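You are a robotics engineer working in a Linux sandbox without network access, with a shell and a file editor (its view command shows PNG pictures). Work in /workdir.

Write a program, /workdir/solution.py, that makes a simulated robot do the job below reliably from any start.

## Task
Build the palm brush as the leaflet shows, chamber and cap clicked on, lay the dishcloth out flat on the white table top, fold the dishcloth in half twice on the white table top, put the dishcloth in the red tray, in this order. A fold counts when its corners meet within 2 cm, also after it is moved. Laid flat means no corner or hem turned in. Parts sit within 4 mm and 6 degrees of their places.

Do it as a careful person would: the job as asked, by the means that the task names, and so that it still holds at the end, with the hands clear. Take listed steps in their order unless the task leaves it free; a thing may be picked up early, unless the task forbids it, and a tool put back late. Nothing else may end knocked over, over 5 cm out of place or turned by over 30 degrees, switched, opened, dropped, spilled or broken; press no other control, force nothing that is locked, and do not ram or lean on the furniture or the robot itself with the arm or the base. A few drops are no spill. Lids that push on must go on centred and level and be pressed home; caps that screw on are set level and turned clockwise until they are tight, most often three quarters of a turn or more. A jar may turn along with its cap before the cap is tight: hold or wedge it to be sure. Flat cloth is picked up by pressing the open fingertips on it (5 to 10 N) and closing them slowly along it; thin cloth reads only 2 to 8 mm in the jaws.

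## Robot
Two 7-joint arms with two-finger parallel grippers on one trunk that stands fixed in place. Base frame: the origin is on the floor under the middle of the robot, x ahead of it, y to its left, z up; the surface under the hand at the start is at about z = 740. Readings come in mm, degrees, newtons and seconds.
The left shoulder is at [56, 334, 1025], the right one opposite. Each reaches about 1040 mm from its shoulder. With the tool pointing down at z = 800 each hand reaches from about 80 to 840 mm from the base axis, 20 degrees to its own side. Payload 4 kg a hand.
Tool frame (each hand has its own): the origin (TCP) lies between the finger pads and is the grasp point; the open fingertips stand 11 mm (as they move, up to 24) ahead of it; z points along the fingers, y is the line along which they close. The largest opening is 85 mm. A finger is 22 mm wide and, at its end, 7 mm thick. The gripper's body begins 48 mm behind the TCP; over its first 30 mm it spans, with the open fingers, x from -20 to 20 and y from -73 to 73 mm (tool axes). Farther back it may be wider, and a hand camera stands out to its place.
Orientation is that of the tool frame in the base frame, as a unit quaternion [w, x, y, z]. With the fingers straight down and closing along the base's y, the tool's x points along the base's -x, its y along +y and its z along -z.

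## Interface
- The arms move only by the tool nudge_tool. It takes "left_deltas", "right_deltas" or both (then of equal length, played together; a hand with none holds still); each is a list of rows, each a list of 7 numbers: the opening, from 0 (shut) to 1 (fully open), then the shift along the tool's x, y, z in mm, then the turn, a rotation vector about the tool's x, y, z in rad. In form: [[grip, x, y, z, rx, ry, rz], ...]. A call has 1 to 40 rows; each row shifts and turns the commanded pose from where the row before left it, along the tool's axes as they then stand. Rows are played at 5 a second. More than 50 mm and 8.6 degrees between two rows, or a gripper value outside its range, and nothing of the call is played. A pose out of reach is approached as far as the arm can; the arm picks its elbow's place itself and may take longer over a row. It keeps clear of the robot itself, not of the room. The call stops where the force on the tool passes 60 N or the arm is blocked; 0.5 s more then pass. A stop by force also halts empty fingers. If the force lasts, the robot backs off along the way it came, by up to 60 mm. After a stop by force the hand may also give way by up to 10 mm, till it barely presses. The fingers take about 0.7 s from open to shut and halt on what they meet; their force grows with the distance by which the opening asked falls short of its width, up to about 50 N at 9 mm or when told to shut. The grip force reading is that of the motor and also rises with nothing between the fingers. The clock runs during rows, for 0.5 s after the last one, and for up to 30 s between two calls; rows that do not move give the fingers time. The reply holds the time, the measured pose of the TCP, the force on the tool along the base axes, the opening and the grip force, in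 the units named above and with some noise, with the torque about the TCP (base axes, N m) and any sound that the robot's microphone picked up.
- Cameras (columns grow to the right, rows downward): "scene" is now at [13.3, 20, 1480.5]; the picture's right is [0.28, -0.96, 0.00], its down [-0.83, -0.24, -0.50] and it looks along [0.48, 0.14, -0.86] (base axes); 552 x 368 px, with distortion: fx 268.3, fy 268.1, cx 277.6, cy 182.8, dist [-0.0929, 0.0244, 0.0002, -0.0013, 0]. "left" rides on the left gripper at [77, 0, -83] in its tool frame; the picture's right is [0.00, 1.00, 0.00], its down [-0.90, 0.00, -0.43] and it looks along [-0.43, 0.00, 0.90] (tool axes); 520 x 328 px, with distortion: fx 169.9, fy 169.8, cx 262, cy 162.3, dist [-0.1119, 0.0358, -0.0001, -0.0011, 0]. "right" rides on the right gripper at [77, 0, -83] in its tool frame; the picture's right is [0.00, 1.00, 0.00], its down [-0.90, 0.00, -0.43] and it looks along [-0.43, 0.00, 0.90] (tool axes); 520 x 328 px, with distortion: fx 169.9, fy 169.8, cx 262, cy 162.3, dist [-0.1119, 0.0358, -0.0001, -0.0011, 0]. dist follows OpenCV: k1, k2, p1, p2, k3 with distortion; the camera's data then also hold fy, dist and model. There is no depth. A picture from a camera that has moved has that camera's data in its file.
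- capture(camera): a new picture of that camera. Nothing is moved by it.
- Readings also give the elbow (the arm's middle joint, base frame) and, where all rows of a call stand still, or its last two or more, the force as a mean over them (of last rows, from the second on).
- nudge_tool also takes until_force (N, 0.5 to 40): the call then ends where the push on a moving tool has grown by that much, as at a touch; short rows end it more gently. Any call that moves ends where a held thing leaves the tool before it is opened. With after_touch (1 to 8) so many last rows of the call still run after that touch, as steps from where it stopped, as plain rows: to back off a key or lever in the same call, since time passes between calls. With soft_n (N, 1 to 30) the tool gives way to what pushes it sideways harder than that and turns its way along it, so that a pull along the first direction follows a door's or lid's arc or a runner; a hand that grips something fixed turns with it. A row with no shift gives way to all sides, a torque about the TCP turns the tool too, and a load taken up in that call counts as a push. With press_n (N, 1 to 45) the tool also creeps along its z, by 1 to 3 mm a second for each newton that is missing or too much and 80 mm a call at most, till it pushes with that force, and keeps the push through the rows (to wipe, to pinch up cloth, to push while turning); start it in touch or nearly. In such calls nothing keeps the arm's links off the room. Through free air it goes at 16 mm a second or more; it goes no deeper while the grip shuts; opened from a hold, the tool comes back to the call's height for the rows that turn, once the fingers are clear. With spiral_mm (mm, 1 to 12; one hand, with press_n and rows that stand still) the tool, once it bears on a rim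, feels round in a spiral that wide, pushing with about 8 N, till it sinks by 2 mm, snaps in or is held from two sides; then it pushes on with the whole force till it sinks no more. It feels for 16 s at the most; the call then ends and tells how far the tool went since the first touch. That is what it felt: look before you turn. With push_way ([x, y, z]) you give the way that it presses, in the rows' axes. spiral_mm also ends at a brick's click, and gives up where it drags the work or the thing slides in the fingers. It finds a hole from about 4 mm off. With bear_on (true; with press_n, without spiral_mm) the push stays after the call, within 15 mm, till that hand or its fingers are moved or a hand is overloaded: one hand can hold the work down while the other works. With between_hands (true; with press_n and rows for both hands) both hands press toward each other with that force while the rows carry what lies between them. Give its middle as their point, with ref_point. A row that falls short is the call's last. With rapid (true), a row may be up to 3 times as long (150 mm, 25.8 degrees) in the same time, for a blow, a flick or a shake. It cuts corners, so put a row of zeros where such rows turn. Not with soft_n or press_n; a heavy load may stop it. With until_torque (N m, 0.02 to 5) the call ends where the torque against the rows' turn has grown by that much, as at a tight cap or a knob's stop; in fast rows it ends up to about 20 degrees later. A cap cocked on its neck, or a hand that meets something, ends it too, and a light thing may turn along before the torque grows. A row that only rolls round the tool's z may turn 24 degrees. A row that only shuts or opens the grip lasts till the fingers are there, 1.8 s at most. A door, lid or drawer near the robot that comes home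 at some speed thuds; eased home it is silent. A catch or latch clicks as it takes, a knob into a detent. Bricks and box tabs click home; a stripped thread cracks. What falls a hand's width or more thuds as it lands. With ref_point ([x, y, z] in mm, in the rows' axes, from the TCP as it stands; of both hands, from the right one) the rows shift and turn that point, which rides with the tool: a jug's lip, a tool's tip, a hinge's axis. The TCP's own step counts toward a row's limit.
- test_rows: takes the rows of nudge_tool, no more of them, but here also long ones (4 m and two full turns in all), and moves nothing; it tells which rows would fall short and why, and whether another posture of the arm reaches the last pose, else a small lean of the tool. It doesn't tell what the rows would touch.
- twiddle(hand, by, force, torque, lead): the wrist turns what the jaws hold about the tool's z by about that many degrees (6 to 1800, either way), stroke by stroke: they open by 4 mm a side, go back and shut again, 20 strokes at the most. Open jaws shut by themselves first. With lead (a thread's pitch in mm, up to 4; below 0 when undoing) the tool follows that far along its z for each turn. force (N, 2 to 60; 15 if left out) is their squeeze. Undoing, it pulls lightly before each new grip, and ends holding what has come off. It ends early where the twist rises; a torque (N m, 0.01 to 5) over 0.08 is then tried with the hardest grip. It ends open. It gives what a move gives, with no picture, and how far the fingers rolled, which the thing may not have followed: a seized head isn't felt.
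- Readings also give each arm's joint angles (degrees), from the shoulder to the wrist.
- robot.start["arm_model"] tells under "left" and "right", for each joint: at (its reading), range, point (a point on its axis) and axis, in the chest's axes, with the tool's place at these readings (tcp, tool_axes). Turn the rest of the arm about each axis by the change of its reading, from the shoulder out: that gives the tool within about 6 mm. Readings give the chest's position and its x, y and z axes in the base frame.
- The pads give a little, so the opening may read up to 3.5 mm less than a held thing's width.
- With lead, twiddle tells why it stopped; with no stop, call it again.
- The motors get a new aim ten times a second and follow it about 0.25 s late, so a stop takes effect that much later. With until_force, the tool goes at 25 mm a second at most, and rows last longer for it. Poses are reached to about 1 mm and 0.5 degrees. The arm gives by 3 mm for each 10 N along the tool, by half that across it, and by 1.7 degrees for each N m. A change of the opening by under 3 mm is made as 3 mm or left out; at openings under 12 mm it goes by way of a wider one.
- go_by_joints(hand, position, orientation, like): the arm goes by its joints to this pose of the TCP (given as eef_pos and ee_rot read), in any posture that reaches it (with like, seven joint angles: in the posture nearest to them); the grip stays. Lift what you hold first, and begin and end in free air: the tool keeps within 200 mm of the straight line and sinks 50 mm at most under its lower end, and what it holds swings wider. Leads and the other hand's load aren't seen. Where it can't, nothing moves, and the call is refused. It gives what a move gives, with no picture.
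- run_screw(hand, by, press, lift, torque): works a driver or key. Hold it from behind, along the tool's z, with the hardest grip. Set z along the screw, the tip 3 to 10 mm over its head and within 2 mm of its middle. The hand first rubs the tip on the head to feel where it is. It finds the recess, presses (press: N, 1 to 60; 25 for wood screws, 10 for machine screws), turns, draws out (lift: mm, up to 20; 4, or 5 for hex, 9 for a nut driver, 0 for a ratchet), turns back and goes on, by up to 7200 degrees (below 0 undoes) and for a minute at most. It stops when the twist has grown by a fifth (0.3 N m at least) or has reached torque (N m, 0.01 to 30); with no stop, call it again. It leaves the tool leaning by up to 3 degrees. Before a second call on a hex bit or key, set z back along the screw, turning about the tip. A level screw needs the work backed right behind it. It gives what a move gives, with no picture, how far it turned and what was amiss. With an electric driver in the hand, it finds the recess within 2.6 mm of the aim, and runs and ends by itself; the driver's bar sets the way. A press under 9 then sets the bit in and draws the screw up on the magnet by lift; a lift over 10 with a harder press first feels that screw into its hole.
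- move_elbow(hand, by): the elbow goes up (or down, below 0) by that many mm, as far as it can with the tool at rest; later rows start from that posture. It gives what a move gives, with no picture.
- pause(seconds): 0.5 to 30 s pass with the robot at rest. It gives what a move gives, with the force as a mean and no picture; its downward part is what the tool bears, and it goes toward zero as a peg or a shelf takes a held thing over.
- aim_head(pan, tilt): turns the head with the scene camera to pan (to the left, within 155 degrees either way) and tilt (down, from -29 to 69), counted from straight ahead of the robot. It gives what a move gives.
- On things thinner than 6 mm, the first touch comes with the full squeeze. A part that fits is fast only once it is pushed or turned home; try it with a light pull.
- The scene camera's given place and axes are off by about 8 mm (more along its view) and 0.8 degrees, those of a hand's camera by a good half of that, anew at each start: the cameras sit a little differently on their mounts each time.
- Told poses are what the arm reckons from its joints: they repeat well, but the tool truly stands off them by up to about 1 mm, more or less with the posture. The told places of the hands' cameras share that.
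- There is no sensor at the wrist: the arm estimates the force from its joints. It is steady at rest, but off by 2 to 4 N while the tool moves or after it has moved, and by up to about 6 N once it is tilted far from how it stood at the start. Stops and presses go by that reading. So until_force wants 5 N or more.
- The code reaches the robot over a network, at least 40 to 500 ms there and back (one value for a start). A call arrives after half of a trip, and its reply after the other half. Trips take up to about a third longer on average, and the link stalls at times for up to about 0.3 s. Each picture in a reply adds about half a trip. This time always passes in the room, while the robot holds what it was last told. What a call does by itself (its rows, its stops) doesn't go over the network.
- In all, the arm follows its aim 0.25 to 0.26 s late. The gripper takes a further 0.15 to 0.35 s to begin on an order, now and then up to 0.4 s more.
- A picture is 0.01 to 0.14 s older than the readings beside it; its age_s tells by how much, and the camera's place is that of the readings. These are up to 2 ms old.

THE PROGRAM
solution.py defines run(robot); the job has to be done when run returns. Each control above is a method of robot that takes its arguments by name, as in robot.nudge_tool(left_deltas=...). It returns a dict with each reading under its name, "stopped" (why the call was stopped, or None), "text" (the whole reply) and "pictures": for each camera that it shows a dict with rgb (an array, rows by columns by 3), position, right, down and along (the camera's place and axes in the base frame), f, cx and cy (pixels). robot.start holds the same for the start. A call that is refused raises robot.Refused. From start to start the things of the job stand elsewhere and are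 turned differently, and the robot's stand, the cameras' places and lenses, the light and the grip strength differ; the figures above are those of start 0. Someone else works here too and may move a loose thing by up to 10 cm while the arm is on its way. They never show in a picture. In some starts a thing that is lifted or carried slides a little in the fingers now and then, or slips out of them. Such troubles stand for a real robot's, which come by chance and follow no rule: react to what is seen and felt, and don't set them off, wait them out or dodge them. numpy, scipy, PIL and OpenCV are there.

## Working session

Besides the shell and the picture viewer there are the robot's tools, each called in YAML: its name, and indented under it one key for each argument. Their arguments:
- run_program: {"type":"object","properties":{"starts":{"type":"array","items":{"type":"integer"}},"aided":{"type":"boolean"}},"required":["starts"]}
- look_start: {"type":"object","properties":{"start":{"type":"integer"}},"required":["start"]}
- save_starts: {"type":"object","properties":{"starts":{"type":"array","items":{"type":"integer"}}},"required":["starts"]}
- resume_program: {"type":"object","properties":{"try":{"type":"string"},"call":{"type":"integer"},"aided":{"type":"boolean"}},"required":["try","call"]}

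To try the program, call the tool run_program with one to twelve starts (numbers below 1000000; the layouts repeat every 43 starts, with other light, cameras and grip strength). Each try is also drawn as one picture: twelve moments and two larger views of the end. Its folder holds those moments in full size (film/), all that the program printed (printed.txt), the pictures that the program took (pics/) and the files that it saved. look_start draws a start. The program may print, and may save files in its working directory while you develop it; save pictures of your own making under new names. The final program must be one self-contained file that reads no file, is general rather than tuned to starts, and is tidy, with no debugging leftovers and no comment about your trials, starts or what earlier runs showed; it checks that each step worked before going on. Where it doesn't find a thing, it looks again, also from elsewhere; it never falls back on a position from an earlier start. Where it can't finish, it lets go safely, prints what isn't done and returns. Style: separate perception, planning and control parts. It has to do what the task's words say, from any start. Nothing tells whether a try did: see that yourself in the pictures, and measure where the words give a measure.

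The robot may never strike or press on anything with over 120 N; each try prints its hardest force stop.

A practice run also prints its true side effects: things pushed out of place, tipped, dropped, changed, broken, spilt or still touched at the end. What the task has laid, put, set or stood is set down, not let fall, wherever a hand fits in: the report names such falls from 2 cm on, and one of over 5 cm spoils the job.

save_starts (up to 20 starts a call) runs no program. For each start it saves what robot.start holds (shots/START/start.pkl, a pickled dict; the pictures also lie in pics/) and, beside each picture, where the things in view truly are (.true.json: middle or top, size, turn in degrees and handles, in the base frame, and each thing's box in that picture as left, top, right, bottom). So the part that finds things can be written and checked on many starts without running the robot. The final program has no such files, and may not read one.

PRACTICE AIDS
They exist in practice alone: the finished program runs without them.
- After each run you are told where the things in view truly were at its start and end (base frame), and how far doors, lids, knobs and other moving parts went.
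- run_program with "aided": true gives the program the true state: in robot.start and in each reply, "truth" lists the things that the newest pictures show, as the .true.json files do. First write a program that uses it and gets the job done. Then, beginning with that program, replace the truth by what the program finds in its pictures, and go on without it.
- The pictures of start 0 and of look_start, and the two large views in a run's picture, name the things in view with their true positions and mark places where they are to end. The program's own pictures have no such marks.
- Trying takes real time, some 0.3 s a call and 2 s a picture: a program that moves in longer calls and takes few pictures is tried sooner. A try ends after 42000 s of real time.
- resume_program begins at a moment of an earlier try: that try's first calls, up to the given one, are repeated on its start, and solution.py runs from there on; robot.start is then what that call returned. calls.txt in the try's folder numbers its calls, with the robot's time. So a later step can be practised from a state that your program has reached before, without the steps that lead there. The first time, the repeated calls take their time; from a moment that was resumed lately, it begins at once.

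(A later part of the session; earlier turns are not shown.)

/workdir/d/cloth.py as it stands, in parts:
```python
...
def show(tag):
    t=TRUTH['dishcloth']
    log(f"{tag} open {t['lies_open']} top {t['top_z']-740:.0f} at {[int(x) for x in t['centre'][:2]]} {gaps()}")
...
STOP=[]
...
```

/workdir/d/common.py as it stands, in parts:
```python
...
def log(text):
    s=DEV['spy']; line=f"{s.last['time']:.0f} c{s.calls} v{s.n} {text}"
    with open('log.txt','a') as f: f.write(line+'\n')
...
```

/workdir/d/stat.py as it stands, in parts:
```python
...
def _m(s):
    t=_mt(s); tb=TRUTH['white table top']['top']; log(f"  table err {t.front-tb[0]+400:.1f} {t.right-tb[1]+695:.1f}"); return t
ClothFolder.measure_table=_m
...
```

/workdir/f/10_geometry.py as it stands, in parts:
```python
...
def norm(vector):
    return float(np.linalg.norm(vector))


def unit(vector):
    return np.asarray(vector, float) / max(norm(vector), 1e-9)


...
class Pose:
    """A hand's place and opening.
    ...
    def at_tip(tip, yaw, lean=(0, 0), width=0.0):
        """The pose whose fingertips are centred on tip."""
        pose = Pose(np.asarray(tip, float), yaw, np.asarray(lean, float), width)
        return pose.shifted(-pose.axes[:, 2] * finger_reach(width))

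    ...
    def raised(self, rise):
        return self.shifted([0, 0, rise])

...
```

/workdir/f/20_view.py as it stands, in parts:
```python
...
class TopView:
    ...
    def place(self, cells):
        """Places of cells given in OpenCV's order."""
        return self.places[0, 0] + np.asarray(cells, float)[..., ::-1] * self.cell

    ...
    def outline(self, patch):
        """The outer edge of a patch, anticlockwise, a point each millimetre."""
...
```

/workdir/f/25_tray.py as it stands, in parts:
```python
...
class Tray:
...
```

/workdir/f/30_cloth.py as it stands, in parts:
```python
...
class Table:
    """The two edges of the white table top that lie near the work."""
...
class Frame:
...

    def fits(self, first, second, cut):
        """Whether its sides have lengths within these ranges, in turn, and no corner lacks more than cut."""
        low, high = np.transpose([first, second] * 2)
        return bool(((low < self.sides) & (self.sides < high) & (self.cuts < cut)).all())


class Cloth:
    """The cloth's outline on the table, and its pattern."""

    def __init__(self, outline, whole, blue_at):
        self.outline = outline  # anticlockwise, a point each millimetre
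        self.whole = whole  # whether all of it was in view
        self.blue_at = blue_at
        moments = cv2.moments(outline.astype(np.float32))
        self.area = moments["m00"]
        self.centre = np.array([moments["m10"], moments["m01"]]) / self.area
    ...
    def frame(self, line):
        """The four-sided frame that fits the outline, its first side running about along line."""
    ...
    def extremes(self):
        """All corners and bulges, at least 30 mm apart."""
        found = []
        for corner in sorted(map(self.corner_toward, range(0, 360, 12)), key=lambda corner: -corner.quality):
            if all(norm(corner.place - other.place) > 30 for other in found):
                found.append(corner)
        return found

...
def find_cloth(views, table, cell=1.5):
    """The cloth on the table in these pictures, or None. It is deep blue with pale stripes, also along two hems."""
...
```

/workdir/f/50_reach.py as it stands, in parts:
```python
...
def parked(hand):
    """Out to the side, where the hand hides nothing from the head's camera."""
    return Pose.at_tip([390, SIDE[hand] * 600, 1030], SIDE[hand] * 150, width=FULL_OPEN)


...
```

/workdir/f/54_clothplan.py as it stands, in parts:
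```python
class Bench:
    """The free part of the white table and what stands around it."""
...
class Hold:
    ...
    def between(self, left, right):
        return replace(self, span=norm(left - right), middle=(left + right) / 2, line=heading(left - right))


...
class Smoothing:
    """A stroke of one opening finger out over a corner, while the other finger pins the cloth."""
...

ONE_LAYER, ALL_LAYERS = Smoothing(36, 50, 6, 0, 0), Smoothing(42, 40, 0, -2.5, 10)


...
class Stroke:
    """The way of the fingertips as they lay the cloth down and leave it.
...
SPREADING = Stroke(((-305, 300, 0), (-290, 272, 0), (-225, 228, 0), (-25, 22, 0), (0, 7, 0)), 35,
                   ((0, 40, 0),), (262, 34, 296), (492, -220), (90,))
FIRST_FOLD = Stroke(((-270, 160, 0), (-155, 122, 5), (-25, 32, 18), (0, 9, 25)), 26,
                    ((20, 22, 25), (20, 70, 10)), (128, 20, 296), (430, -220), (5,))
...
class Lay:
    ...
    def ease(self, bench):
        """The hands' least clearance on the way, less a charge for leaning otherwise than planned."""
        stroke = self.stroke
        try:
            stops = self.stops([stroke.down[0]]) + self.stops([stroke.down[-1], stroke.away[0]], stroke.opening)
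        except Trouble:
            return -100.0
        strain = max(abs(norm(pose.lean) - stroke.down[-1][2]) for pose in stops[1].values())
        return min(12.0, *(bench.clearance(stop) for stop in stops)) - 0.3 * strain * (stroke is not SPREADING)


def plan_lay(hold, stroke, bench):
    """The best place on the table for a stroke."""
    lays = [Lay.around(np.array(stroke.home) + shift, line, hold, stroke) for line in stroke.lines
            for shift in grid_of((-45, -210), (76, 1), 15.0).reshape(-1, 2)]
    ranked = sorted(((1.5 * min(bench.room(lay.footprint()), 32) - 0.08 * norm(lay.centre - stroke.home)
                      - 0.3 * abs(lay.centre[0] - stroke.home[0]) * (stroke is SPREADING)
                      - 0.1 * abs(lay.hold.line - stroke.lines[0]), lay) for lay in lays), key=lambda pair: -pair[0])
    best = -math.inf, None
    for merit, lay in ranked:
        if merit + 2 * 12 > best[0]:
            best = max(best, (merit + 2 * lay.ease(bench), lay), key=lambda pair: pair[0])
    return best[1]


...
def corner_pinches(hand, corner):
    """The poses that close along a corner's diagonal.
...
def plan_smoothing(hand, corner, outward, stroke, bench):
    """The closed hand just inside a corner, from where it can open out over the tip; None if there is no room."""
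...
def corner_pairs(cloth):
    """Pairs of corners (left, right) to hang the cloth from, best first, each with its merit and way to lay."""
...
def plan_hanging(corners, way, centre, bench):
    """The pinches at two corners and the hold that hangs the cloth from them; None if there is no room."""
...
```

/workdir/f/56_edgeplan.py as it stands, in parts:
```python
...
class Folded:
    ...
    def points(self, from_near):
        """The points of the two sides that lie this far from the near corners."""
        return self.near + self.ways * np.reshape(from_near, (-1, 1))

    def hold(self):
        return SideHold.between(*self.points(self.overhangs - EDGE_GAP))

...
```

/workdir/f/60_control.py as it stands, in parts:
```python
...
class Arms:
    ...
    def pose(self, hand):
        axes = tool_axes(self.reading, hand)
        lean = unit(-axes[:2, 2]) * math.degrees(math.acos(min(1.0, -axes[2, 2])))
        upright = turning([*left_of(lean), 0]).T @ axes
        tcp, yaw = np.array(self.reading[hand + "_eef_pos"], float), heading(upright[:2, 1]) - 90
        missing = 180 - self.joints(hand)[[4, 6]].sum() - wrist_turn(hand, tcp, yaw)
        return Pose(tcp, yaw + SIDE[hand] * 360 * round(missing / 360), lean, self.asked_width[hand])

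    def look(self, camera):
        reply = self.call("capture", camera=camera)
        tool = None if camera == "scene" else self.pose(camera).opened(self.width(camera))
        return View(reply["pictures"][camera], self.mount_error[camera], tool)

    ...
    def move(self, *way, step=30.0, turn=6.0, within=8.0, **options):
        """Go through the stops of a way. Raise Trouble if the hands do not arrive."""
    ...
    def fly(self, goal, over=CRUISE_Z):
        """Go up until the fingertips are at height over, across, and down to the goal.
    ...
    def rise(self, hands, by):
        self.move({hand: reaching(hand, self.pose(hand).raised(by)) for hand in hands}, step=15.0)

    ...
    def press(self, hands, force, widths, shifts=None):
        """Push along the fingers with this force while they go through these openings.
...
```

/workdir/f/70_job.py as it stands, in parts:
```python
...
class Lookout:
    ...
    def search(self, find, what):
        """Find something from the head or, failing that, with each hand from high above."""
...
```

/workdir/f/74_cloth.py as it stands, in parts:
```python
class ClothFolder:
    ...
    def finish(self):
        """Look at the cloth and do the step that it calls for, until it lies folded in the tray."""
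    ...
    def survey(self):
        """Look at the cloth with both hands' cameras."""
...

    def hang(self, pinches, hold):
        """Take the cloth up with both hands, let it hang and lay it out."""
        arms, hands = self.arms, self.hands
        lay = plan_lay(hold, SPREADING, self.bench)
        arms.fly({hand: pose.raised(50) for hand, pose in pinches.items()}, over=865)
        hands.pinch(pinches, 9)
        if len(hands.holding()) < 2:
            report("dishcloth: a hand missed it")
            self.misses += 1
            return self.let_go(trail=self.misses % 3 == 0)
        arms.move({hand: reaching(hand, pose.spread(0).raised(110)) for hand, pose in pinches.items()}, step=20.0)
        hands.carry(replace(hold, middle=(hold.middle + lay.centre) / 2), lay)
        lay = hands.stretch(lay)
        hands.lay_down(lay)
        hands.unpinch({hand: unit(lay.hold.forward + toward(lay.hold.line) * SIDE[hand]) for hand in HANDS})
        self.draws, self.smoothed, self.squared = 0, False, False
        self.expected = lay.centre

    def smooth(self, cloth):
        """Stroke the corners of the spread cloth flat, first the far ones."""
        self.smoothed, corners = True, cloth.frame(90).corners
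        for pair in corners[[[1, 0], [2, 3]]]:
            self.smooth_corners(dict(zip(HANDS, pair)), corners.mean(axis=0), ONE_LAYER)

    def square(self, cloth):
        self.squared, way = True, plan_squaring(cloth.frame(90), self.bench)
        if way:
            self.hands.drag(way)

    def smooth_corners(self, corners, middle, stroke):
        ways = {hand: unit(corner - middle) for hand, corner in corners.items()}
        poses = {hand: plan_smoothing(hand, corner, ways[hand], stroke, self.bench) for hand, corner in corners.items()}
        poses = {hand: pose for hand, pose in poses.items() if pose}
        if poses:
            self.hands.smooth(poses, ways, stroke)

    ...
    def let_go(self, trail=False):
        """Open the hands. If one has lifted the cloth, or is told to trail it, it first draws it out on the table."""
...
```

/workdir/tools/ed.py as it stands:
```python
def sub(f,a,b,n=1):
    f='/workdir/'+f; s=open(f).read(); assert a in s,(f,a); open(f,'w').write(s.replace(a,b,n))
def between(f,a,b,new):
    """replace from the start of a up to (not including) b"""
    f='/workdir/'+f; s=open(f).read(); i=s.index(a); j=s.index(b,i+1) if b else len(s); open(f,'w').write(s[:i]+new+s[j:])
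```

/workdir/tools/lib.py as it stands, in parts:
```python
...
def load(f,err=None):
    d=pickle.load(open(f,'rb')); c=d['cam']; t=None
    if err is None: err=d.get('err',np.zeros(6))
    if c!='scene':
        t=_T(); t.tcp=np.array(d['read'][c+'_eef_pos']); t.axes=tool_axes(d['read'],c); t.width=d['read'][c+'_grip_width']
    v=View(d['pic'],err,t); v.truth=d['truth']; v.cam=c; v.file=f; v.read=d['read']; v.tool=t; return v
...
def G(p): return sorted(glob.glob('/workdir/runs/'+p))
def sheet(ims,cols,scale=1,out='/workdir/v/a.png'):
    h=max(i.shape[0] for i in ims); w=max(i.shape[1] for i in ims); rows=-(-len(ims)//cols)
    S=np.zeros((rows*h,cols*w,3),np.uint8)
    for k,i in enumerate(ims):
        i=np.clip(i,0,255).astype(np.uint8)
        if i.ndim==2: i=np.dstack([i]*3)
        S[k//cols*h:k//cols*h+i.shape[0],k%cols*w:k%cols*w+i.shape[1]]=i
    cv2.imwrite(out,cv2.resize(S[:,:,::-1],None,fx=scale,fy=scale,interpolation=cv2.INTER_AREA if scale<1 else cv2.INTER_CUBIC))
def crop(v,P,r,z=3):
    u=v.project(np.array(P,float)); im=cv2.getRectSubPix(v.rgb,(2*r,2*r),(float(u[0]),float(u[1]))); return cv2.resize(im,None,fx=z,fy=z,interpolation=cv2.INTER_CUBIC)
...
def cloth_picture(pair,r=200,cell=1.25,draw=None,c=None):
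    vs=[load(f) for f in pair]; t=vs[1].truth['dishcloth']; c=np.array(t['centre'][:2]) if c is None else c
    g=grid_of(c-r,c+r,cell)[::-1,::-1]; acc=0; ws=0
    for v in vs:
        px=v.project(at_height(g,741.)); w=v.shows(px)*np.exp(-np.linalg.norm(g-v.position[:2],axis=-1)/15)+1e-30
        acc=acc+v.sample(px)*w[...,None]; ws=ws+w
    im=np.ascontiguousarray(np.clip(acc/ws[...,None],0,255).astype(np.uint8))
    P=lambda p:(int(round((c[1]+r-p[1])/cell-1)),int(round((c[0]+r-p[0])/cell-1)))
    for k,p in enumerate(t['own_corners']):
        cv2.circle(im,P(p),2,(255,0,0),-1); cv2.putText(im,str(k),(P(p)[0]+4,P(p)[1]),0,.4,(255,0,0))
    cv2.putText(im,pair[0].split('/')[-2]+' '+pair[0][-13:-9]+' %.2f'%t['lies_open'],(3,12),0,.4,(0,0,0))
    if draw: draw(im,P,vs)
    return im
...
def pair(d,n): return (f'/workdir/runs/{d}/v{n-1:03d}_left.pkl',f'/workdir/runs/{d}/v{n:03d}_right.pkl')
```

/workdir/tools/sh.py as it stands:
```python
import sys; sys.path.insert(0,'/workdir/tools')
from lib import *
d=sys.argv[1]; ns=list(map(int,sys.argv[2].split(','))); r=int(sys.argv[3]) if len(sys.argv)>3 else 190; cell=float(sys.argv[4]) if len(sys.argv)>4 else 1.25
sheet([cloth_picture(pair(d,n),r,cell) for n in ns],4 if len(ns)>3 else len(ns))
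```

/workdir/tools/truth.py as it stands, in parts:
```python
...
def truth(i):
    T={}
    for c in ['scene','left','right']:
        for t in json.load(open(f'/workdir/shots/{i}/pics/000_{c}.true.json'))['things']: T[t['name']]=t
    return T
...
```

View /workdir/v/a.png

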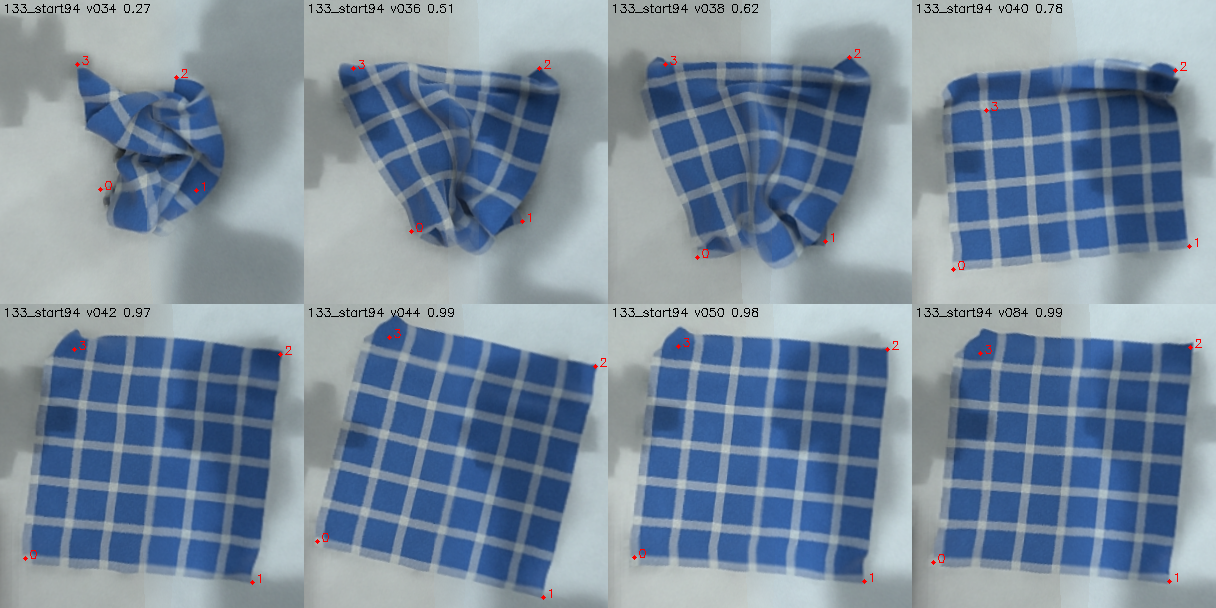

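```bash
cd /workdir && cat > tools/cz.py <<'E'
import sys; sys.path.insert(0,'/workdir/tools')
from lib import *
d=sys.argv[1]; k=int(sys.argv[2]); ims=[]
for n in map(int,sys.argv[3].split(',')):
    for f in pair(d,n)[:1] if len(sys.argv)<5 else pair(d,n)[int(sys.argv[4]):][:1]:
        v=load(f); c=np.array(v.truth['dishcloth']['own_corners'][k]); im=np.clip(crop(v,c,38,4),0,255).astype(np.uint8).copy()
        cv2.circle(im,(152,152),2,(255,0,0),-1); cv2.putText(im,f"v{n} z{c[2]-740:.0f}",(3,12),0,.45,(0,0,0)); ims.append(im)
sheet(ims,4)
E
python tools/cz.py 133_start94 3 35,37,39,41,43,49,59,85; grep -l . runs/*_start8/log.txt runs/*_start51/log.txt 2>/dev/null; grep -E "draw|take" runs/133_start94/log.txt | head -3; grep -E "SEEN|take|draw" runs/117_start8/log.txt | cut -d' ' -f2- | cut -c1-130 | head -14
```

```text
runs/064_start8/log.txt
runs/069_start8/log.txt
runs/070_start8/log.txt
runs/075_start8/log.txt
runs/080_start8/log.txt
runs/117_start8/log.txt
213 c134 v35    draw c3 d20 [ 25 115] c2 d22 [ 41 -27] True
227 c141 v37    draw c3 d8 [25 30] c2 d14 [32 -2] True
238 c148 v39    take c3 d19 deep c2 d2 deep way -1
c147 v36 SEEN 0.28 top 52 sides [161,127,131,172] z [1,2,1,18] | a0.29 [130,157,125,156] [2,6,6,6] spread
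c147 v36    draw c3 d16 [ 25 131] c2 d12 [61 12] True
c154 v38 SEEN 0.57 top 55 sides [219,131,233,254] z [1,1,1,9] | a0.57 [258,198,164,245] [6,3,1,10] spread
c154 v38    draw c3 d14 [44  3] c2 d11 [ 25 -33] True
c161 v40 SEEN 0.68 top 51 sides [224,131,254,294] z [1,5,1,6] | a0.68 [305,213,171,234] [7,6,2,2] spread
c161 v40    take c3 d6 deep c2 d2 shal way -1
c178 v42 SEEN 0.99 top 8 sides [294,293,288,295] z [8,1,1,3] | a0.99 [298,294,289,290] [4,1,8,1] fold_once
c193 v46 SEEN 0.52 top 9 gaps [-2,0,4] [1,3,-1] | a0.50 [146,300,146,300] [2,9,3,4] fold_again
c200 v48 SEEN 0.52 top 8 gaps [-2,0,5] [2,2,-2] | a0.50 [148,301,144,301] [3,8,3,5] fold_again
c207 v50 SEEN 0.52 top 8 gaps [-2,0,5] [3,1,-3] | a0.46 [149,276,145,279] [4,9,0,0] fold_again
c224 v55 SEEN 0.27 top 16 SPREAD 8 c0(0,0,z1) c3(-2,-1,z4) c2(0,2,z6) c1(-4,1,z8) | a0.24 [147,146,149,144] [3,1,1,3] put_in_tray
c231 v57 SEEN 0.26 top 10 SPREAD 8 c0(0,0,z1) c3(-2,0,z4) c2(0,1,z6) c1(-4,1,z8) | a0.20 [150,122,145,119] [3,2,0,0] put_in_tray
```

View /workdir/v/a.png

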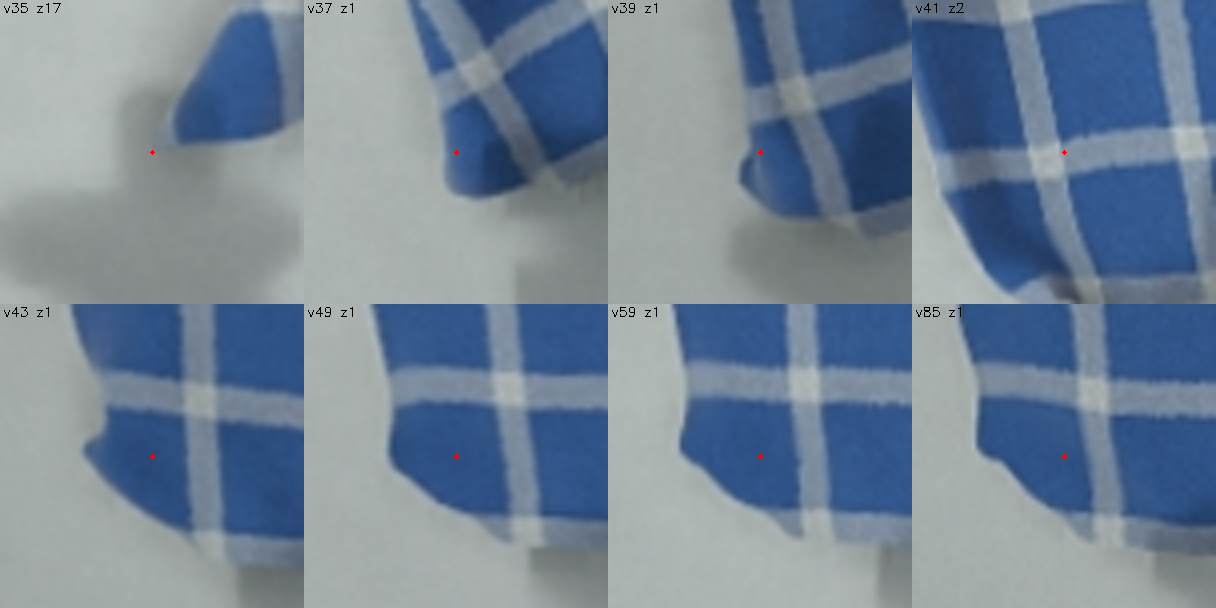

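```bash
cd /workdir && cat > tools/dr.py <<'E'
import sys,re; sys.path.insert(0,'/workdir/tools')
from lib import *
rows=[]
for r in sys.argv[1:]:
  for d in G(r+'*'):
    L=open(d+'/log.txt').readlines()
    def S(l):
        vs=[load(f) for f in pair(d.split('/')[-1],int(l.split()[2][1:]))]; tb=vs[1].truth['white table top']['top']
        c=find_cloth(vs,Table(tb[0]-400.5,tb[1]-695)); k=np.array(vs[1].truth['dishcloth']['own_corners'])
        return c,k,[cv2.pointPolygonTest(c.outline.astype(np.float32),tuple(map(float,p[:2])),True) for p in k]
    for i,l in enumerate(L):
        m=re.search(r'draw c(\d) d(\d+) \[(.*?)\] c(\d) d(\d+) \[(.*?)\] True',l); q=[x for x in L[i:] if 'SEEN' in x]; p=[x for x in L[:i] if 'SEEN' in x]
        if not m or not q or 'spread' not in p[-1] or float(p[-1].split()[4])>.9 or 'SPREAD' in p[-1] and float(p[-1].split()[4])<.28 and int(l.split()[1][1:])>230: continue
        try: a,ka,da=S(l); b,kb,db=S(q[0])
        except Exception as e: continue
        for k,dd,s in ((int(m[1]),int(m[2]),m[3]),(int(m[4]),int(m[5]),m[6])):
            s=np.array(s.split(),float)
            if dd<35: rows.append((dd,f"{d[-11:].replace('_start',':')} c{k} d{dd} z{ka[k,2]-740:.0f} in{da[k]:.0f} go{norm(s):.0f} > z{kb[k,2]-740:.0f} in{db[k]:.0f}",da[k],db[k],ka[k,2]-740))
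rows.sort()
for lo,hi in ((0,9),(9,13),(13,17),(17,35)):
    x=[r for r in rows if lo<=r[0]<hi and r[2]<4]; print(lo,hi,len(x),'tucked',[r[1] for r in x if r[3]>5])
print('hidden before',[r[1] for r in rows if r[2]>=4])
E
python tools/dr.py 096 117 121 127 129 133
```

```text
0 9 14 tucked []
9 13 52 tucked []
13 17 35 tucked []
17 35 14 tucked []
hidden before ['117:24 c2 d17 z1 in13 go60 > z1 in4', '117:24 c2 d24 z1 in4 go31 > z1 in7', '117:27 c2 d30 z1 in30 go53 > z1 in27', '117:27 c2 d34 z1 in23 go68 > z1 in26']
```

```bash
cd /workdir && cat > tools/cq.py <<'E'
import sys,re; sys.path.insert(0,'/workdir/tools')
from lib import *
d=sys.argv[1]; B=pickle.load(open(f'/workdir/runs/{d}/bench.pkl','rb'))
b=Bench(Table(**B['table']),Tray(**{k:v for k,v in B['tray'].items() if k in Tray.__dataclass_fields__}),B['brush'])
for n in map(int,sys.argv[2].split(',')):
    vs=[load(f) for f in pair(d,n)]; c=find_cloth(vs,b.table); k=np.array(vs[1].truth['dishcloth']['own_corners'])[:,:2]
    nm=lambda p:f"c{np.linalg.norm(k-p,axis=1).argmin()}"
    o=f"v{n} "+' '.join(f"{nm(e.place)}{e.place.round().astype(int).tolist()} q{e.quality:.2f}{'E' if e.even else ''}" for e in c.extremes()[:4])
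    for m,w,(l,r) in corner_pairs(c)[:3]:
        if min(l.quality,r.quality)>.8: o+=f" | {nm(l.place)}{nm(r.place)} w{w} pinches {len(corner_pinches('left',l))},{len(corner_pinches('right',r))} plan {bool(plan_hanging((l,r),w,b.middle,b))}"
    print(o.replace(', ',','))
print(b.middle,b.lane,b.table,b.tray.centre)
E
python tools/cq.py 133_start94 43,45,47,49,53,63,71,73,85
```

```text
v43 c2[621,-374] q1.00E c1[332,-332] q0.84 c0[368,-52] q0.79E c3[644,-105] q0.40
v45 c1[327,-324] q1.00 c2[619,-395] q1.00E c0[400,-36] q0.85E c3[680,-143] q0.32 | c0c1 w1 pinches 2,2 plan False
v47 c1[306,-371] q1.00 c2[604,-370] q0.89E c0[303,-94] q0.75E c3[600,-109] q0.27
v49 c1[275,-360] q1.00 c2[575,-364] q1.00E c0[287,-70] q0.80E c3[576,-97] q0.29 | c0c1 w1 pinches 2,2 plan True
v53 c2[665,-343] q1.00E c1[371,-314] q0.96 c0[411,-30] q0.81E c3[697,-86] q0.33 | c0c1 w1 pinches 2,2 plan False
v63 c2[657,-337] q0.82E c1[368,-307] q0.82 c0[407,-23] q0.72E c3[693,-73] q0.37
v71 c1[345,-324] q1.00 c2[640,-374] q1.00E c0[387,-46] q0.86E c3[678,-113] q0.28 | c0c1 w1 pinches 2,2 plan False
v73 c2[622,-366] q1.00E c1[326,-359] q1.00 c0[328,-73] q0.76E c3[618,-101] q0.21
v85 c1[327,-331] q1.00 c2[626,-364] q1.00E c0[361,-43] q0.58E c3[645,-103] q0.24
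[ 492. -220.] -290.2394773966814 Table(front=209.17764628612076, right=-550.2394773966814) [342.66  90.17]
```

```bash
cd /workdir && cat > /tmp/e.py <<'E'
import sys; sys.path.insert(0,'/workdir/tools')
from ed import *
sub('f/30_cloth.py','''    def fits(self, first''','''    def outward(self, index):
        """The way that a corner points."""
        return unit(sum(unit(self.corners[index] - self.corners[(index + step) % 4]) for step in (-1, 1)))

    def fits(self, first''')
sub('f/54_clothplan.py','''ONE_LAYER, ALL_LAYERS = Smoothing(36, 50, 6, 0, 0), Smoothing(42, 40, 0, -2.5, 10)
''','''ONE_LAYER = Smoothing(36, 50, 6, 0, 0)
DOG_EAR = Smoothing(56, 70, 6, 0, 0)
ALL_LAYERS = Smoothing(42, 40, 0, -2.5, 10)
''')
sub('f/54_clothplan.py','''FIRST_FOLD = Stroke(''','''TURNING_OVER = Stroke(((160, 300, 0), (145, 272, 0), (80, 228, 0), (-81, 62, 0), (0, 7, 0)), 35,
                      ((0, 40, 0),), (80, 120, 296), (492, -220), (90,))
FIRST_FOLD = Stroke(''')
sub('f/54_clothplan.py','strain * (stroke is not SPREADING)','strain * (stroke is FIRST_FOLD)')
sub('f/54_clothplan.py','stroke.home[0]) * (stroke is SPREADING)','stroke.home[0]) * (stroke is not FIRST_FOLD)')
between('f/74_cloth.py','    def smooth(self, cloth):','    def square(','''    def turn_over(self, pinches, hold):
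        """Lay the cloth on its other face, where a corner that stays folded under can be stroked open."""
        if self.hang(pinches, hold, TURNING_OVER):
            self.smooth_corners(self.survey().frame(90), NEAR if hold.way > 0 else FAR, DOG_EAR)

    def smooth(self, cloth):
        """Stroke the corners of the spread cloth flat."""
        self.smoothed = True
        for corners in (FAR, NEAR):
            self.smooth_corners(cloth.frame(90), corners, ONE_LAYER)

''')
between('f/74_cloth.py','    def smooth_corners(','        poses = {hand: pose for','''    def smooth_corners(self, frame, corners, stroke):
        ways = {hand: frame.outward(index) for hand, index in corners.items()}
        poses = {hand: plan_smoothing(hand, frame.corners[index], ways[hand], stroke, self.bench)
                 for hand, index in corners.items()}
''')
sub('f/74_cloth.py','''        self.smoothed, corners = True, cloth.frame(90).corners
        self.arms.fly({"right": parked("right")})
        self.smooth_corners({"left": corners[1]}, corners.mean(axis=0), ALL_LAYERS)
''','''        self.smoothed = True
        self.arms.fly({"right": parked("right")})
        self.smooth_corners(cloth.frame(90), {"left": FAR["left"]}, ALL_LAYERS)
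''')
sub('f/74_cloth.py','''    def hang(self, pinches, hold):
        """Take the cloth up with both hands, let it hang and lay it out."""
        arms, hands = self.arms, self.hands
        lay = plan_lay(hold, SPREADING, self.bench)
''','''    def hang(self, pinches, hold, stroke=SPREADING):
        """Take the cloth up with both hands, let it hang and lay it out; return whether both hands got it."""
        arms, hands = self.arms, self.hands
        lay = plan_lay(hold, stroke, self.bench)
''')
sub('f/74_cloth.py','''            return self.let_go(trail=self.misses % 3 == 0)
''','''            self.let_go(trail=self.misses % 3 == 0)
            return False
''')
sub('f/74_cloth.py','''        self.expected = lay.centre

    def turn_over''','''        self.expected = lay.centre
        return True

    def turn_over''')
sub('f/30_cloth.py','''class Cloth:
''','''FAR, NEAR = {"left": 1, "right": 0}, {"left": 2, "right": 3}  # the corners of a frame along the base's y


class Cloth:
''')
E
python /tmp/e.py; cat > d/v.py <<'E'
SRC='133'; FOLDS=0; STOP=['square','fold_once']
def experiment(F):
    DEV['max']=8
    cloth=F.survey(); show('start')
    plans=[p for _,w,(l,r) in corner_pairs(cloth) if min(l.quality,r.quality)>.7 and l.even!=r.even for p in [plan_hanging((l,r),w,F.bench.middle,F.bench)] if p]
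    _s=F.smooth_corners
    def sc(*a): show('before stroke'); F.smooth_corners=_s; _s(*a)
    F.smooth_corners=sc
    F.turn_over(*plans[0]); F.finish()
E
./mk cloth full stat v tl t4
```

```text
(no output)
```

resume_program:
  try: "133_start94"
  call: 211
  aided: true

```text
start 94: the program ran to its end; ended at 502 s after 62 calls; force stops 0; side effects: none; picture: runs/134_start94/film.png
truly, at the start (base frame, mm): drip dish middle [572.0, 84.0, 756.0], turned 46.0 degrees; drain grid middle [724.0, 136.0, 748.0], turned 85.0 degrees; bristle head middle [627.0, -40.0, 758.0], turned -145.0 degrees; soap chamber middle [473.0, -97.0, 759.0], turned -10.0 degrees; push cap middle [602.0, 301.0, 750.0], turned -128.0 degrees; dishcloth middle [569.0, -280.0, 762.0], its own corners [[532.0, -222.0, 741.0], [527.0, -336.0, 746.0], [654.0, -329.0, 741.0], [658.0, -180.0, 754.0]], 25% lying open; white table top top [610.0, 150.0, 740.0], turned 90.0 degrees; set tray top [344.0, 89.0, 744.0], turned -94.0 degrees; sandal soap middle [455.0, 315.0, 749.0], turned -81.0 degrees; rose soap middle [370.0, 315.0, 749.0], turned -95.0 degrees; red tray middle [344.0, 89.0, 754.0], turned -94.0 degrees; sampler box right back ear middle [511.0, 414.0, 741.0], turned to 0.0 degrees (shut 90.0, open 0.0); sampler box right side middle [422.0, 414.0, 741.0], turned to -0.0 degrees (shut 90.0, open 0.0); sampler box right lid wing middle [598.0, 425.0, 741.0], turned to 0.0 degrees (shut 90.0, open 0.0); sampler box right front ear middle [332.0, 414.0, 741.0], turned to -0.0 degrees (shut 90.0, open 0.0); sampler box back wall middle [511.0, 520.0, 741.0], turned to -0.0 degrees (shut 90.0, open 0.0)
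truly, at the end (base frame, mm): drip dish middle [572.0, 84.0, 756.0], turned 46.0 degrees; bristle head middle [572.0, 83.0, 782.0], turned -133.0 degrees; soap chamber middle [572.0, 83.0, 812.0], turned 11.0 degrees; push cap middle [572.0, 83.0, 835.0], turned -152.0 degrees; dishcloth middle [483.0, -214.0, 741.0], its own corners [[613.0, -47.0, 741.0], [645.0, -341.0, 741.0], [352.0, -380.0, 743.0], [330.0, -99.0, 758.0]], 99% lying open; white table top top [610.0, 150.0, 740.0], turned 90.0 degrees; set tray top [343.0, 96.0, 744.0], turned -94.0 degrees; red tray middle [343.0, 96.0, 754.0], turned -94.0 degrees; sweeper cover middle [580.0, -680.0, 757.0], turned -90.0 degrees; dust pan middle [705.0, -680.0, 756.0], turned -90.0 degrees; brush leaflet middle [886.0, 42.0, 873.0], turned -93.0 degrees; sandal soap middle [455.0, 315.0, 749.0], turned -81.0 degrees; rose soap middle [370.0, 315.0, 749.0], turned -95.0 degrees; dust pan middle [775.0, -680.0, 756.0], turned -90.0 degrees
truly, parts that move: sampler box right back ear turns from 90 (shut) to 0 (open) degrees: 0 at the start, 0 to 0 on the way, 0 at the end; sampler box right side turns from 90 (shut) to 0 (open) degrees: -0 at the start, -0 to -0 on the way, -0 at the end; sampler box right lid wing turns from 90 (shut) to 0 (open) degrees: 0 at the start, 0 to 0 on the way, 0 at the end; sampler box right front ear turns from 90 (shut) to 0 (open) degrees: -0 at the start, -0 to -0 on the way, -0 at the end; sampler box back wall turns from 90 (shut) to 0 (open) degrees: -0 at the start, -0 to -0 on the way, -0 at the end; sampler box left side turns from 90 (shut) to 0 (open) degrees: -0 at the start, -0 to -0 on the way, -0 at the end; sampler box left front ear turns from 90 (shut) to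 0 (open) degrees: -0 at the start, -0 to -0 on the way, -0 at the end; sampler box front wall turns from 90 (shut) to 0 (open) degrees: -0 at the start, -0 to -0 on the way, -0 at the end
```

```bash
cd /workdir && grep -v "by joints" runs/134_start94/log.txt | cut -d' ' -f2- | cut -c1-150; python tools/sh.py 134_start94 5,7,9,11 190 1.25
```

```text
c4 v3 start open 1.0 top 12 at [426, -217] sides [276, 295, 295, 259] z [4, 2, 4, 1]
c4 v3    take c0 d10 shal c1 d2 deep way 1
c11 v3   held w1.5 f38 w2.5 f38 like 0.00
c22 v5 before stroke open 0.59 top 22 at [514, -219] sides [103, 288, 59, 267] z [17, 4, 1, 18]
c30 v7 SEEN 0.61 top 21 sides [105,290,50,277] z [17,7,1,21] | a0.60 [277,198,290,168] [1,14,9,3] spread
c30 v7    take c3 d19 deep c2 d1 shal way 1
c37 v7   held w2.5 f37 w2.1 f38 like 0.00
c49 v9 SEEN 0.98 top 11 sides [276,291,289,274] z [1,1,3,9] | a0.97 [293,291,291,295] [5,11,10,6] smooth
c62 v11 SEEN 0.99 top 18 sides [288,295,295,282] z [1,1,3,18] | a0.98 [295,296,292,294] [3,9,5,1] square
c62 v11 stopped
```

View /workdir/v/a.png

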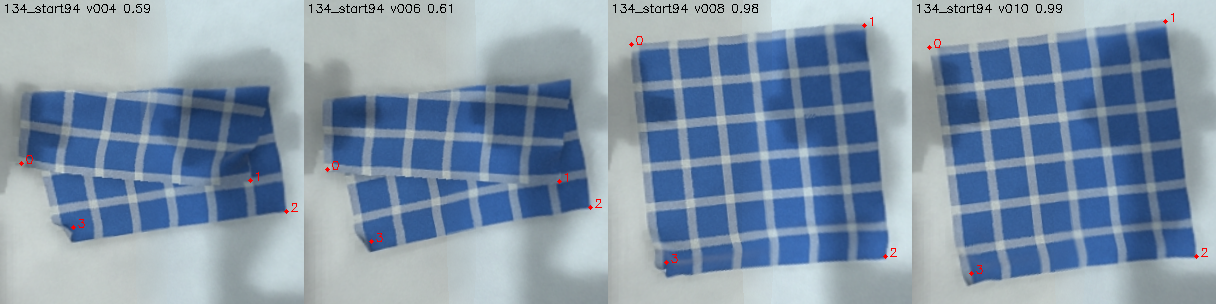

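```bash
cd /workdir && cp -r runs/133_start94/bench.pkl runs/134_start94/ && cat > d/v.py <<'E'
SRC='133'; FOLDS=0; STOP=['square','fold_once']
def experiment(F):
    A=F.arms
    def see(t):
        c=F.survey(); show(t+' cuts '+str(c.frame(90).cuts.round())); return c.frame(90)
    f=see('start')
    for k in range(2):
        F.smooth_corners(f,{'left':2},ONE_LAYER); f=see('stroke')
    def stroke(f,force,inset,length,hold_rows,tag):
        way=f.outward(2); pose=plan_smoothing('left',f.corners[2],way,Smoothing(inset,length,0,0,0),F.bench)
        A.fly({'left':pose.raised(40)},over=865); A.move({'left':pose},step=12.0,within=25.0); A.press(['left'],8,[0]*3)
        A.press(['left'],8,[0,0,0,*np.linspace(8,length,5)],{'left':way*length/2})
        A.press(['left'],force,[length]*hold_rows); A.rise(['left'],40); return see(tag)
    f=stroke(f,8,40,22,25,'dwell 8N')
    f=stroke(f,30,40,22,15,'dwell 30N')
    f=stroke(f,30,40,30,15,'dwell 30N further')
E
./mk cloth full stat v tl t4
```

```text
(no output)
```

resume_program:
  try: "134_start94"
  call: 273
  aided: true

```text
start 94: the program ran to its end; ended at 575 s after 49 calls; force stops 0; side effects: none; picture: runs/135_start94/film.png
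truly, at the start (base frame, mm): drip dish middle [572.0, 84.0, 756.0], turned 46.0 degrees; drain grid middle [724.0, 136.0, 748.0], turned 85.0 degrees; bristle head middle [627.0, -40.0, 758.0], turned -145.0 degrees; soap chamber middle [473.0, -97.0, 759.0], turned -10.0 degrees; push cap middle [602.0, 301.0, 750.0], turned -128.0 degrees; dishcloth middle [569.0, -280.0, 762.0], its own corners [[532.0, -222.0, 741.0], [527.0, -336.0, 746.0], [654.0, -329.0, 741.0], [658.0, -180.0, 754.0]], 25% lying open; white table top top [610.0, 150.0, 740.0], turned 90.0 degrees; set tray top [344.0, 89.0, 744.0], turned -94.0 degrees; sandal soap middle [455.0, 315.0, 749.0], turned -81.0 degrees; rose soap middle [370.0, 315.0, 749.0], turned -95.0 degrees; red tray middle [344.0, 89.0, 754.0], turned -94.0 degrees; sampler box right back ear middle [511.0, 414.0, 741.0], turned to 0.0 degrees (shut 90.0, open 0.0); sampler box right side middle [422.0, 414.0, 741.0], turned to -0.0 degrees (shut 90.0, open 0.0); sampler box right lid wing middle [598.0, 425.0, 741.0], turned to 0.0 degrees (shut 90.0, open 0.0); sampler box right front ear middle [332.0, 414.0, 741.0], turned to -0.0 degrees (shut 90.0, open 0.0); sampler box back wall middle [511.0, 520.0, 741.0], turned to -0.0 degrees (shut 90.0, open 0.0)
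truly, at the end (base frame, mm): drip dish middle [572.0, 84.0, 756.0], turned 46.0 degrees; bristle head middle [572.0, 83.0, 782.0], turned -133.0 degrees; soap chamber middle [572.0, 83.0, 812.0], turned 11.0 degrees; push cap middle [572.0, 83.0, 835.0], turned -152.0 degrees; dishcloth middle [426.0, -170.0, 741.0], its own corners [[551.0, 1.0, 741.0], [592.0, -293.0, 741.0], [299.0, -339.0, 741.0], [269.0, -56.0, 751.0]], 100% lying open; white table top top [610.0, 150.0, 740.0], turned 90.0 degrees; set tray top [343.0, 96.0, 744.0], turned -94.0 degrees; red tray middle [343.0, 96.0, 754.0], turned -94.0 degrees; sandal soap middle [455.0, 315.0, 749.0], turned -81.0 degrees; rose soap middle [370.0, 315.0, 749.0], turned -95.0 degrees; sweeper cover middle [580.0, -680.0, 757.0], turned -90.0 degrees
truly, parts that move: sampler box right back ear turns from 90 (shut) to 0 (open) degrees: 0 at the start, 0 to 0 on the way, 0 at the end; sampler box right side turns from 90 (shut) to 0 (open) degrees: -0 at the start, -0 to -0 on the way, -0 at the end; sampler box right lid wing turns from 90 (shut) to 0 (open) degrees: 0 at the start, 0 to 0 on the way, 0 at the end; sampler box right front ear turns from 90 (shut) to 0 (open) degrees: -0 at the start, -0 to -0 on the way, -0 at the end; sampler box back wall turns from 90 (shut) to 0 (open) degrees: -0 at the start, -0 to -0 on the way, -0 at the end
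```

```bash
cd /workdir && grep -v "by joints" runs/135_start94/log.txt | cut -d' ' -f2- | cut -c1-150; python tools/cz.py 135_start94 3 3,5,7,9,11,13
```

```text
c4 v3 start cuts [2. 9. 6. 1.] open 0.99 top 18 at [483, -214] sides [288, 295, 295, 282] z [1, 1, 3, 18]
c12 v5 stroke cuts [3. 8. 1. 0.] open 1.0 top 18 at [460, -195] sides [288, 296, 295, 285] z [1, 1, 1, 18]
c20 v7 stroke cuts [2. 8. 3. 0.] open 1.0 top 19 at [450, -188] sides [288, 296, 296, 285] z [1, 1, 1, 19]
c29 v9 dwell 8N cuts [3. 9. 3. 0.] open 1.0 top 19 at [446, -184] sides [288, 296, 295, 285] z [1, 1, 1, 19]
c35 v9   ! ['stopped in row 3 (left hand): the held thing left the tool; the commanded pose is now the measured one']
c39 v11 dwell 30N cuts [3. 8. 5. 0.] open 1.0 top 19 at [439, -179] sides [287, 296, 295, 286] z [1, 1, 1, 19]
c45 v11   ! ['stopped in row 3 (left hand): the held thing left the tool; the commanded pose is now the measured one']
c49 v13 dwell 30N further cuts [ 2.  8. 10.  0.] open 1.0 top 12 at [426, -170] sides [287, 296, 296, 284] z [1, 1, 1, 11]
```

View /workdir/v/a.png

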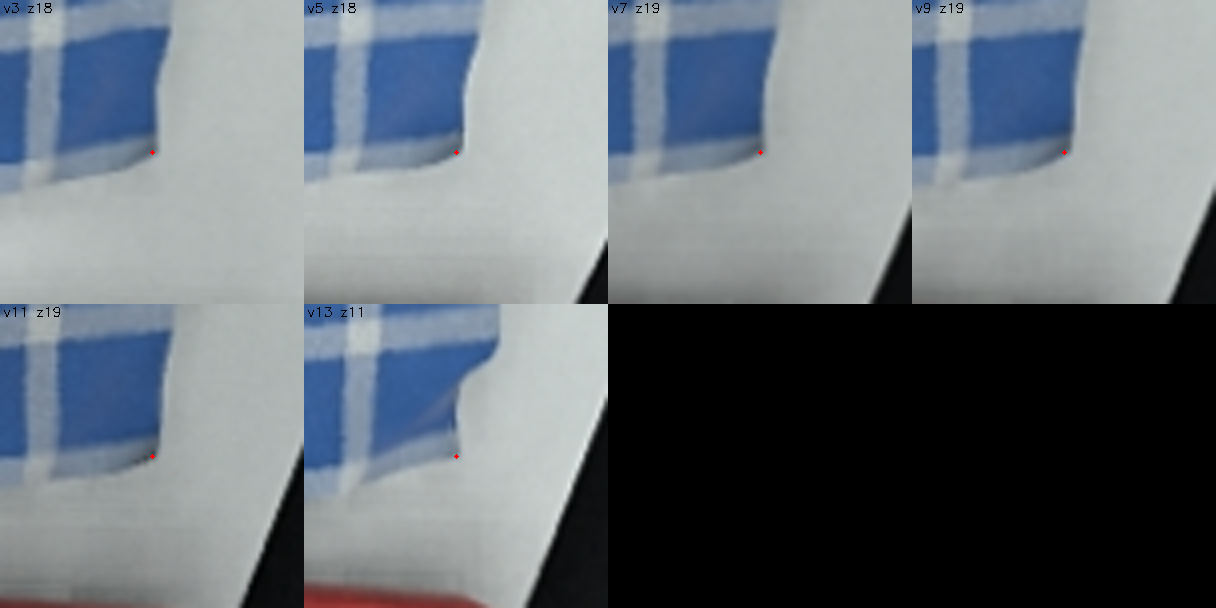

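```bash
cd /workdir && cat > d/v.py <<'E'
SRC='133'; FOLDS=0; STOP=['square','fold_once']
def experiment(F):
    A=F.arms
    def see(t):
        c=F.survey(); show(t+' cuts '+str(c.frame(90).cuts.round())); return c.frame(90)
    f=see('start')
    F.smooth_corners(f,{'left':2},Smoothing(50,60,0,-1.5,0)); f=see('skim')
    def stroke(f,force,inset,length,hold_rows,tag):
        way=f.outward(2); pose=plan_smoothing('left',f.corners[2],way,Smoothing(inset,length,0,-2,0),F.bench)
        A.fly({'left':pose.raised(40)},over=865); A.move({'left':pose},step=12.0,within=25.0); A.press(['left'],8,[0]*3)
        A.press(['left'],8,[0,0,0,*np.linspace(8,length,8)],{'left':way*length/2})
        A.look('left'); show('  skimmed')
        p=A.pose('left'); A.move({'left':Pose.at_tip(p.tip,p.yaw,p.lean+way*4,p.width)})
        A.press(['left'],force,[length]*hold_rows); A.look('left'); show('  pressed'); A.rise(['left'],40); return see(tag)
    f=stroke(f,10,52,38,10,'dwell 10N on flap')
    f=stroke(f,35,52,38,20,'dwell 35N on flap')
    f=stroke(f,35,52,30,20,'dwell 35N on hinge')
E
./mk cloth full stat v tl t4
```

```text
(no output)
```

resume_program:
  try: "134_start94"
  call: 273
  aided: true

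```text
start 94: the program ran to its end; ended at 568 s after 50 calls; force stops 0; side effects: none; picture: runs/136_start94/film.png
truly, at the start (base frame, mm): drip dish middle [572.0, 84.0, 756.0], turned 46.0 degrees; drain grid middle [724.0, 136.0, 748.0], turned 85.0 degrees; bristle head middle [627.0, -40.0, 758.0], turned -145.0 degrees; soap chamber middle [473.0, -97.0, 759.0], turned -10.0 degrees; push cap middle [602.0, 301.0, 750.0], turned -128.0 degrees; dishcloth middle [569.0, -280.0, 762.0], its own corners [[532.0, -222.0, 741.0], [527.0, -336.0, 746.0], [654.0, -329.0, 741.0], [658.0, -180.0, 754.0]], 25% lying open; white table top top [610.0, 150.0, 740.0], turned 90.0 degrees; set tray top [344.0, 89.0, 744.0], turned -94.0 degrees; sandal soap middle [455.0, 315.0, 749.0], turned -81.0 degrees; rose soap middle [370.0, 315.0, 749.0], turned -95.0 degrees; red tray middle [344.0, 89.0, 754.0], turned -94.0 degrees; sampler box right back ear middle [511.0, 414.0, 741.0], turned to 0.0 degrees (shut 90.0, open 0.0); sampler box right side middle [422.0, 414.0, 741.0], turned to -0.0 degrees (shut 90.0, open 0.0); sampler box right lid wing middle [598.0, 425.0, 741.0], turned to 0.0 degrees (shut 90.0, open 0.0); sampler box right front ear middle [332.0, 414.0, 741.0], turned to -0.0 degrees (shut 90.0, open 0.0); sampler box back wall middle [511.0, 520.0, 741.0], turned to -0.0 degrees (shut 90.0, open 0.0)
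truly, at the end (base frame, mm): drip dish middle [572.0, 84.0, 756.0], turned 46.0 degrees; bristle head middle [572.0, 83.0, 782.0], turned -133.0 degrees; soap chamber middle [572.0, 83.0, 812.0], turned 11.0 degrees; push cap middle [572.0, 83.0, 835.0], turned -152.0 degrees; dishcloth middle [454.0, -195.0, 741.0], its own corners [[581.0, -25.0, 741.0], [619.0, -318.0, 741.0], [327.0, -363.0, 741.0], [303.0, -87.0, 749.0]], 99% lying open; white table top top [610.0, 150.0, 740.0], turned 90.0 degrees; set tray top [343.0, 96.0, 744.0], turned -94.0 degrees; red tray middle [343.0, 96.0, 754.0], turned -94.0 degrees; sweeper cover middle [580.0, -680.0, 757.0], turned -90.0 degrees; sandal soap middle [455.0, 315.0, 749.0], turned -81.0 degrees; rose soap middle [370.0, 315.0, 749.0], turned -95.0 degrees; brush leaflet middle [886.0, 42.0, 873.0], turned -93.0 degrees; dust pan middle [705.0, -680.0, 756.0], turned -90.0 degrees
truly, parts that move: sampler box right back ear turns from 90 (shut) to 0 (open) degrees: 0 at the start, 0 to 0 on the way, 0 at the end; sampler box right side turns from 90 (shut) to 0 (open) degrees: -0 at the start, -0 to -0 on the way, -0 at the end; sampler box right lid wing turns from 90 (shut) to 0 (open) degrees: 0 at the start, 0 to 0 on the way, 0 at the end; sampler box right front ear turns from 90 (shut) to 0 (open) degrees: -0 at the start, -0 to -0 on the way, -0 at the end; sampler box back wall turns from 90 (shut) to 0 (open) degrees: -0 at the start, -0 to -0 on the way, -0 at the end
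```

```bash
cd /workdir && grep -v "by joints" runs/136_start94/log.txt | cut -d' ' -f2- | cut -c1-150; python - <<'E'
import sys; sys.path.insert(0,'/workdir/tools')
from lib import *
ims=[]
for f in G('136_start94/v*_left.pkl')[1:]:
    v=load(f); c=np.array(v.truth['dishcloth']['own_corners'][3]); r=38 if v.position[2]>900 else 76
    im=np.clip(crop(v,c,r,152/r*0.8),0,255).astype(np.uint8).copy(); cv2.circle(im,(121,121),2,(255,0,0),-1); cv2.putText(im,f"{f[-13:-9]} z{c[2]-740:.0f}",(3,12),0,.45,(255,255,0)); ims.append(im)
sheet(ims[:10],5)
E
```

```text
c4 v3 start cuts [3. 8. 5. 1.] open 0.99 top 18 at [483, -214] sides [288, 295, 295, 282] z [1, 1, 3, 18]
c12 v5 skim cuts [3. 8. 3. 0.] open 0.99 top 18 at [482, -214] sides [287, 295, 295, 283] z [1, 1, 2, 18]
c17 v6   skimmed open 1.0 top 17 at [479, -212] sides [290, 297, 295, 288] z [1, 1, 1, 17]
c20 v7   pressed open 1.0 top 15 at [479, -213] sides [292, 297, 295, 289] z [1, 1, 1, 15]
c24 v9 dwell 10N on flap cuts [3. 9. 3. 0.] open 1.0 top 18 at [477, -211] sides [290, 296, 296, 285] z [1, 1, 1, 18]
c29 v10   skimmed open 1.0 top 9 at [476, -210] sides [296, 297, 295, 295] z [1, 1, 1, 9]
c32 v11   pressed open 0.97 top 14 at [464, -201] sides [271, 295, 294, 270] z [1, 1, 1, 0]
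c34 v11   ! ['stopped in row 3 (left hand): the held thing left the tool; the commanded pose is now the measured one']
c37 v13 dwell 35N on flap cuts [ 2.  9. 14.  0.] open 0.99 top 12 at [460, -198] sides [283, 295, 295, 278] z [1, 1, 1, 9]
c42 v14   skimmed open 1.0 top 12 at [457, -196] sides [288, 296, 296, 278] z [1, 1, 1, 10]
c45 v15   pressed open 0.98 top 12 at [456, -196] sides [278, 295, 294, 267] z [1, 1, 1, 9]
c46 v15   ! ['stopped in row 3 (left hand): the held thing left the tool; the commanded pose is now the measured one']
c50 v17 dwell 35N on hinge cuts [ 3.  8. 15.  0.] open 0.99 top 10 at [454, -195] sides [284, 295, 295, 277] z [1, 1, 1, 9]
```

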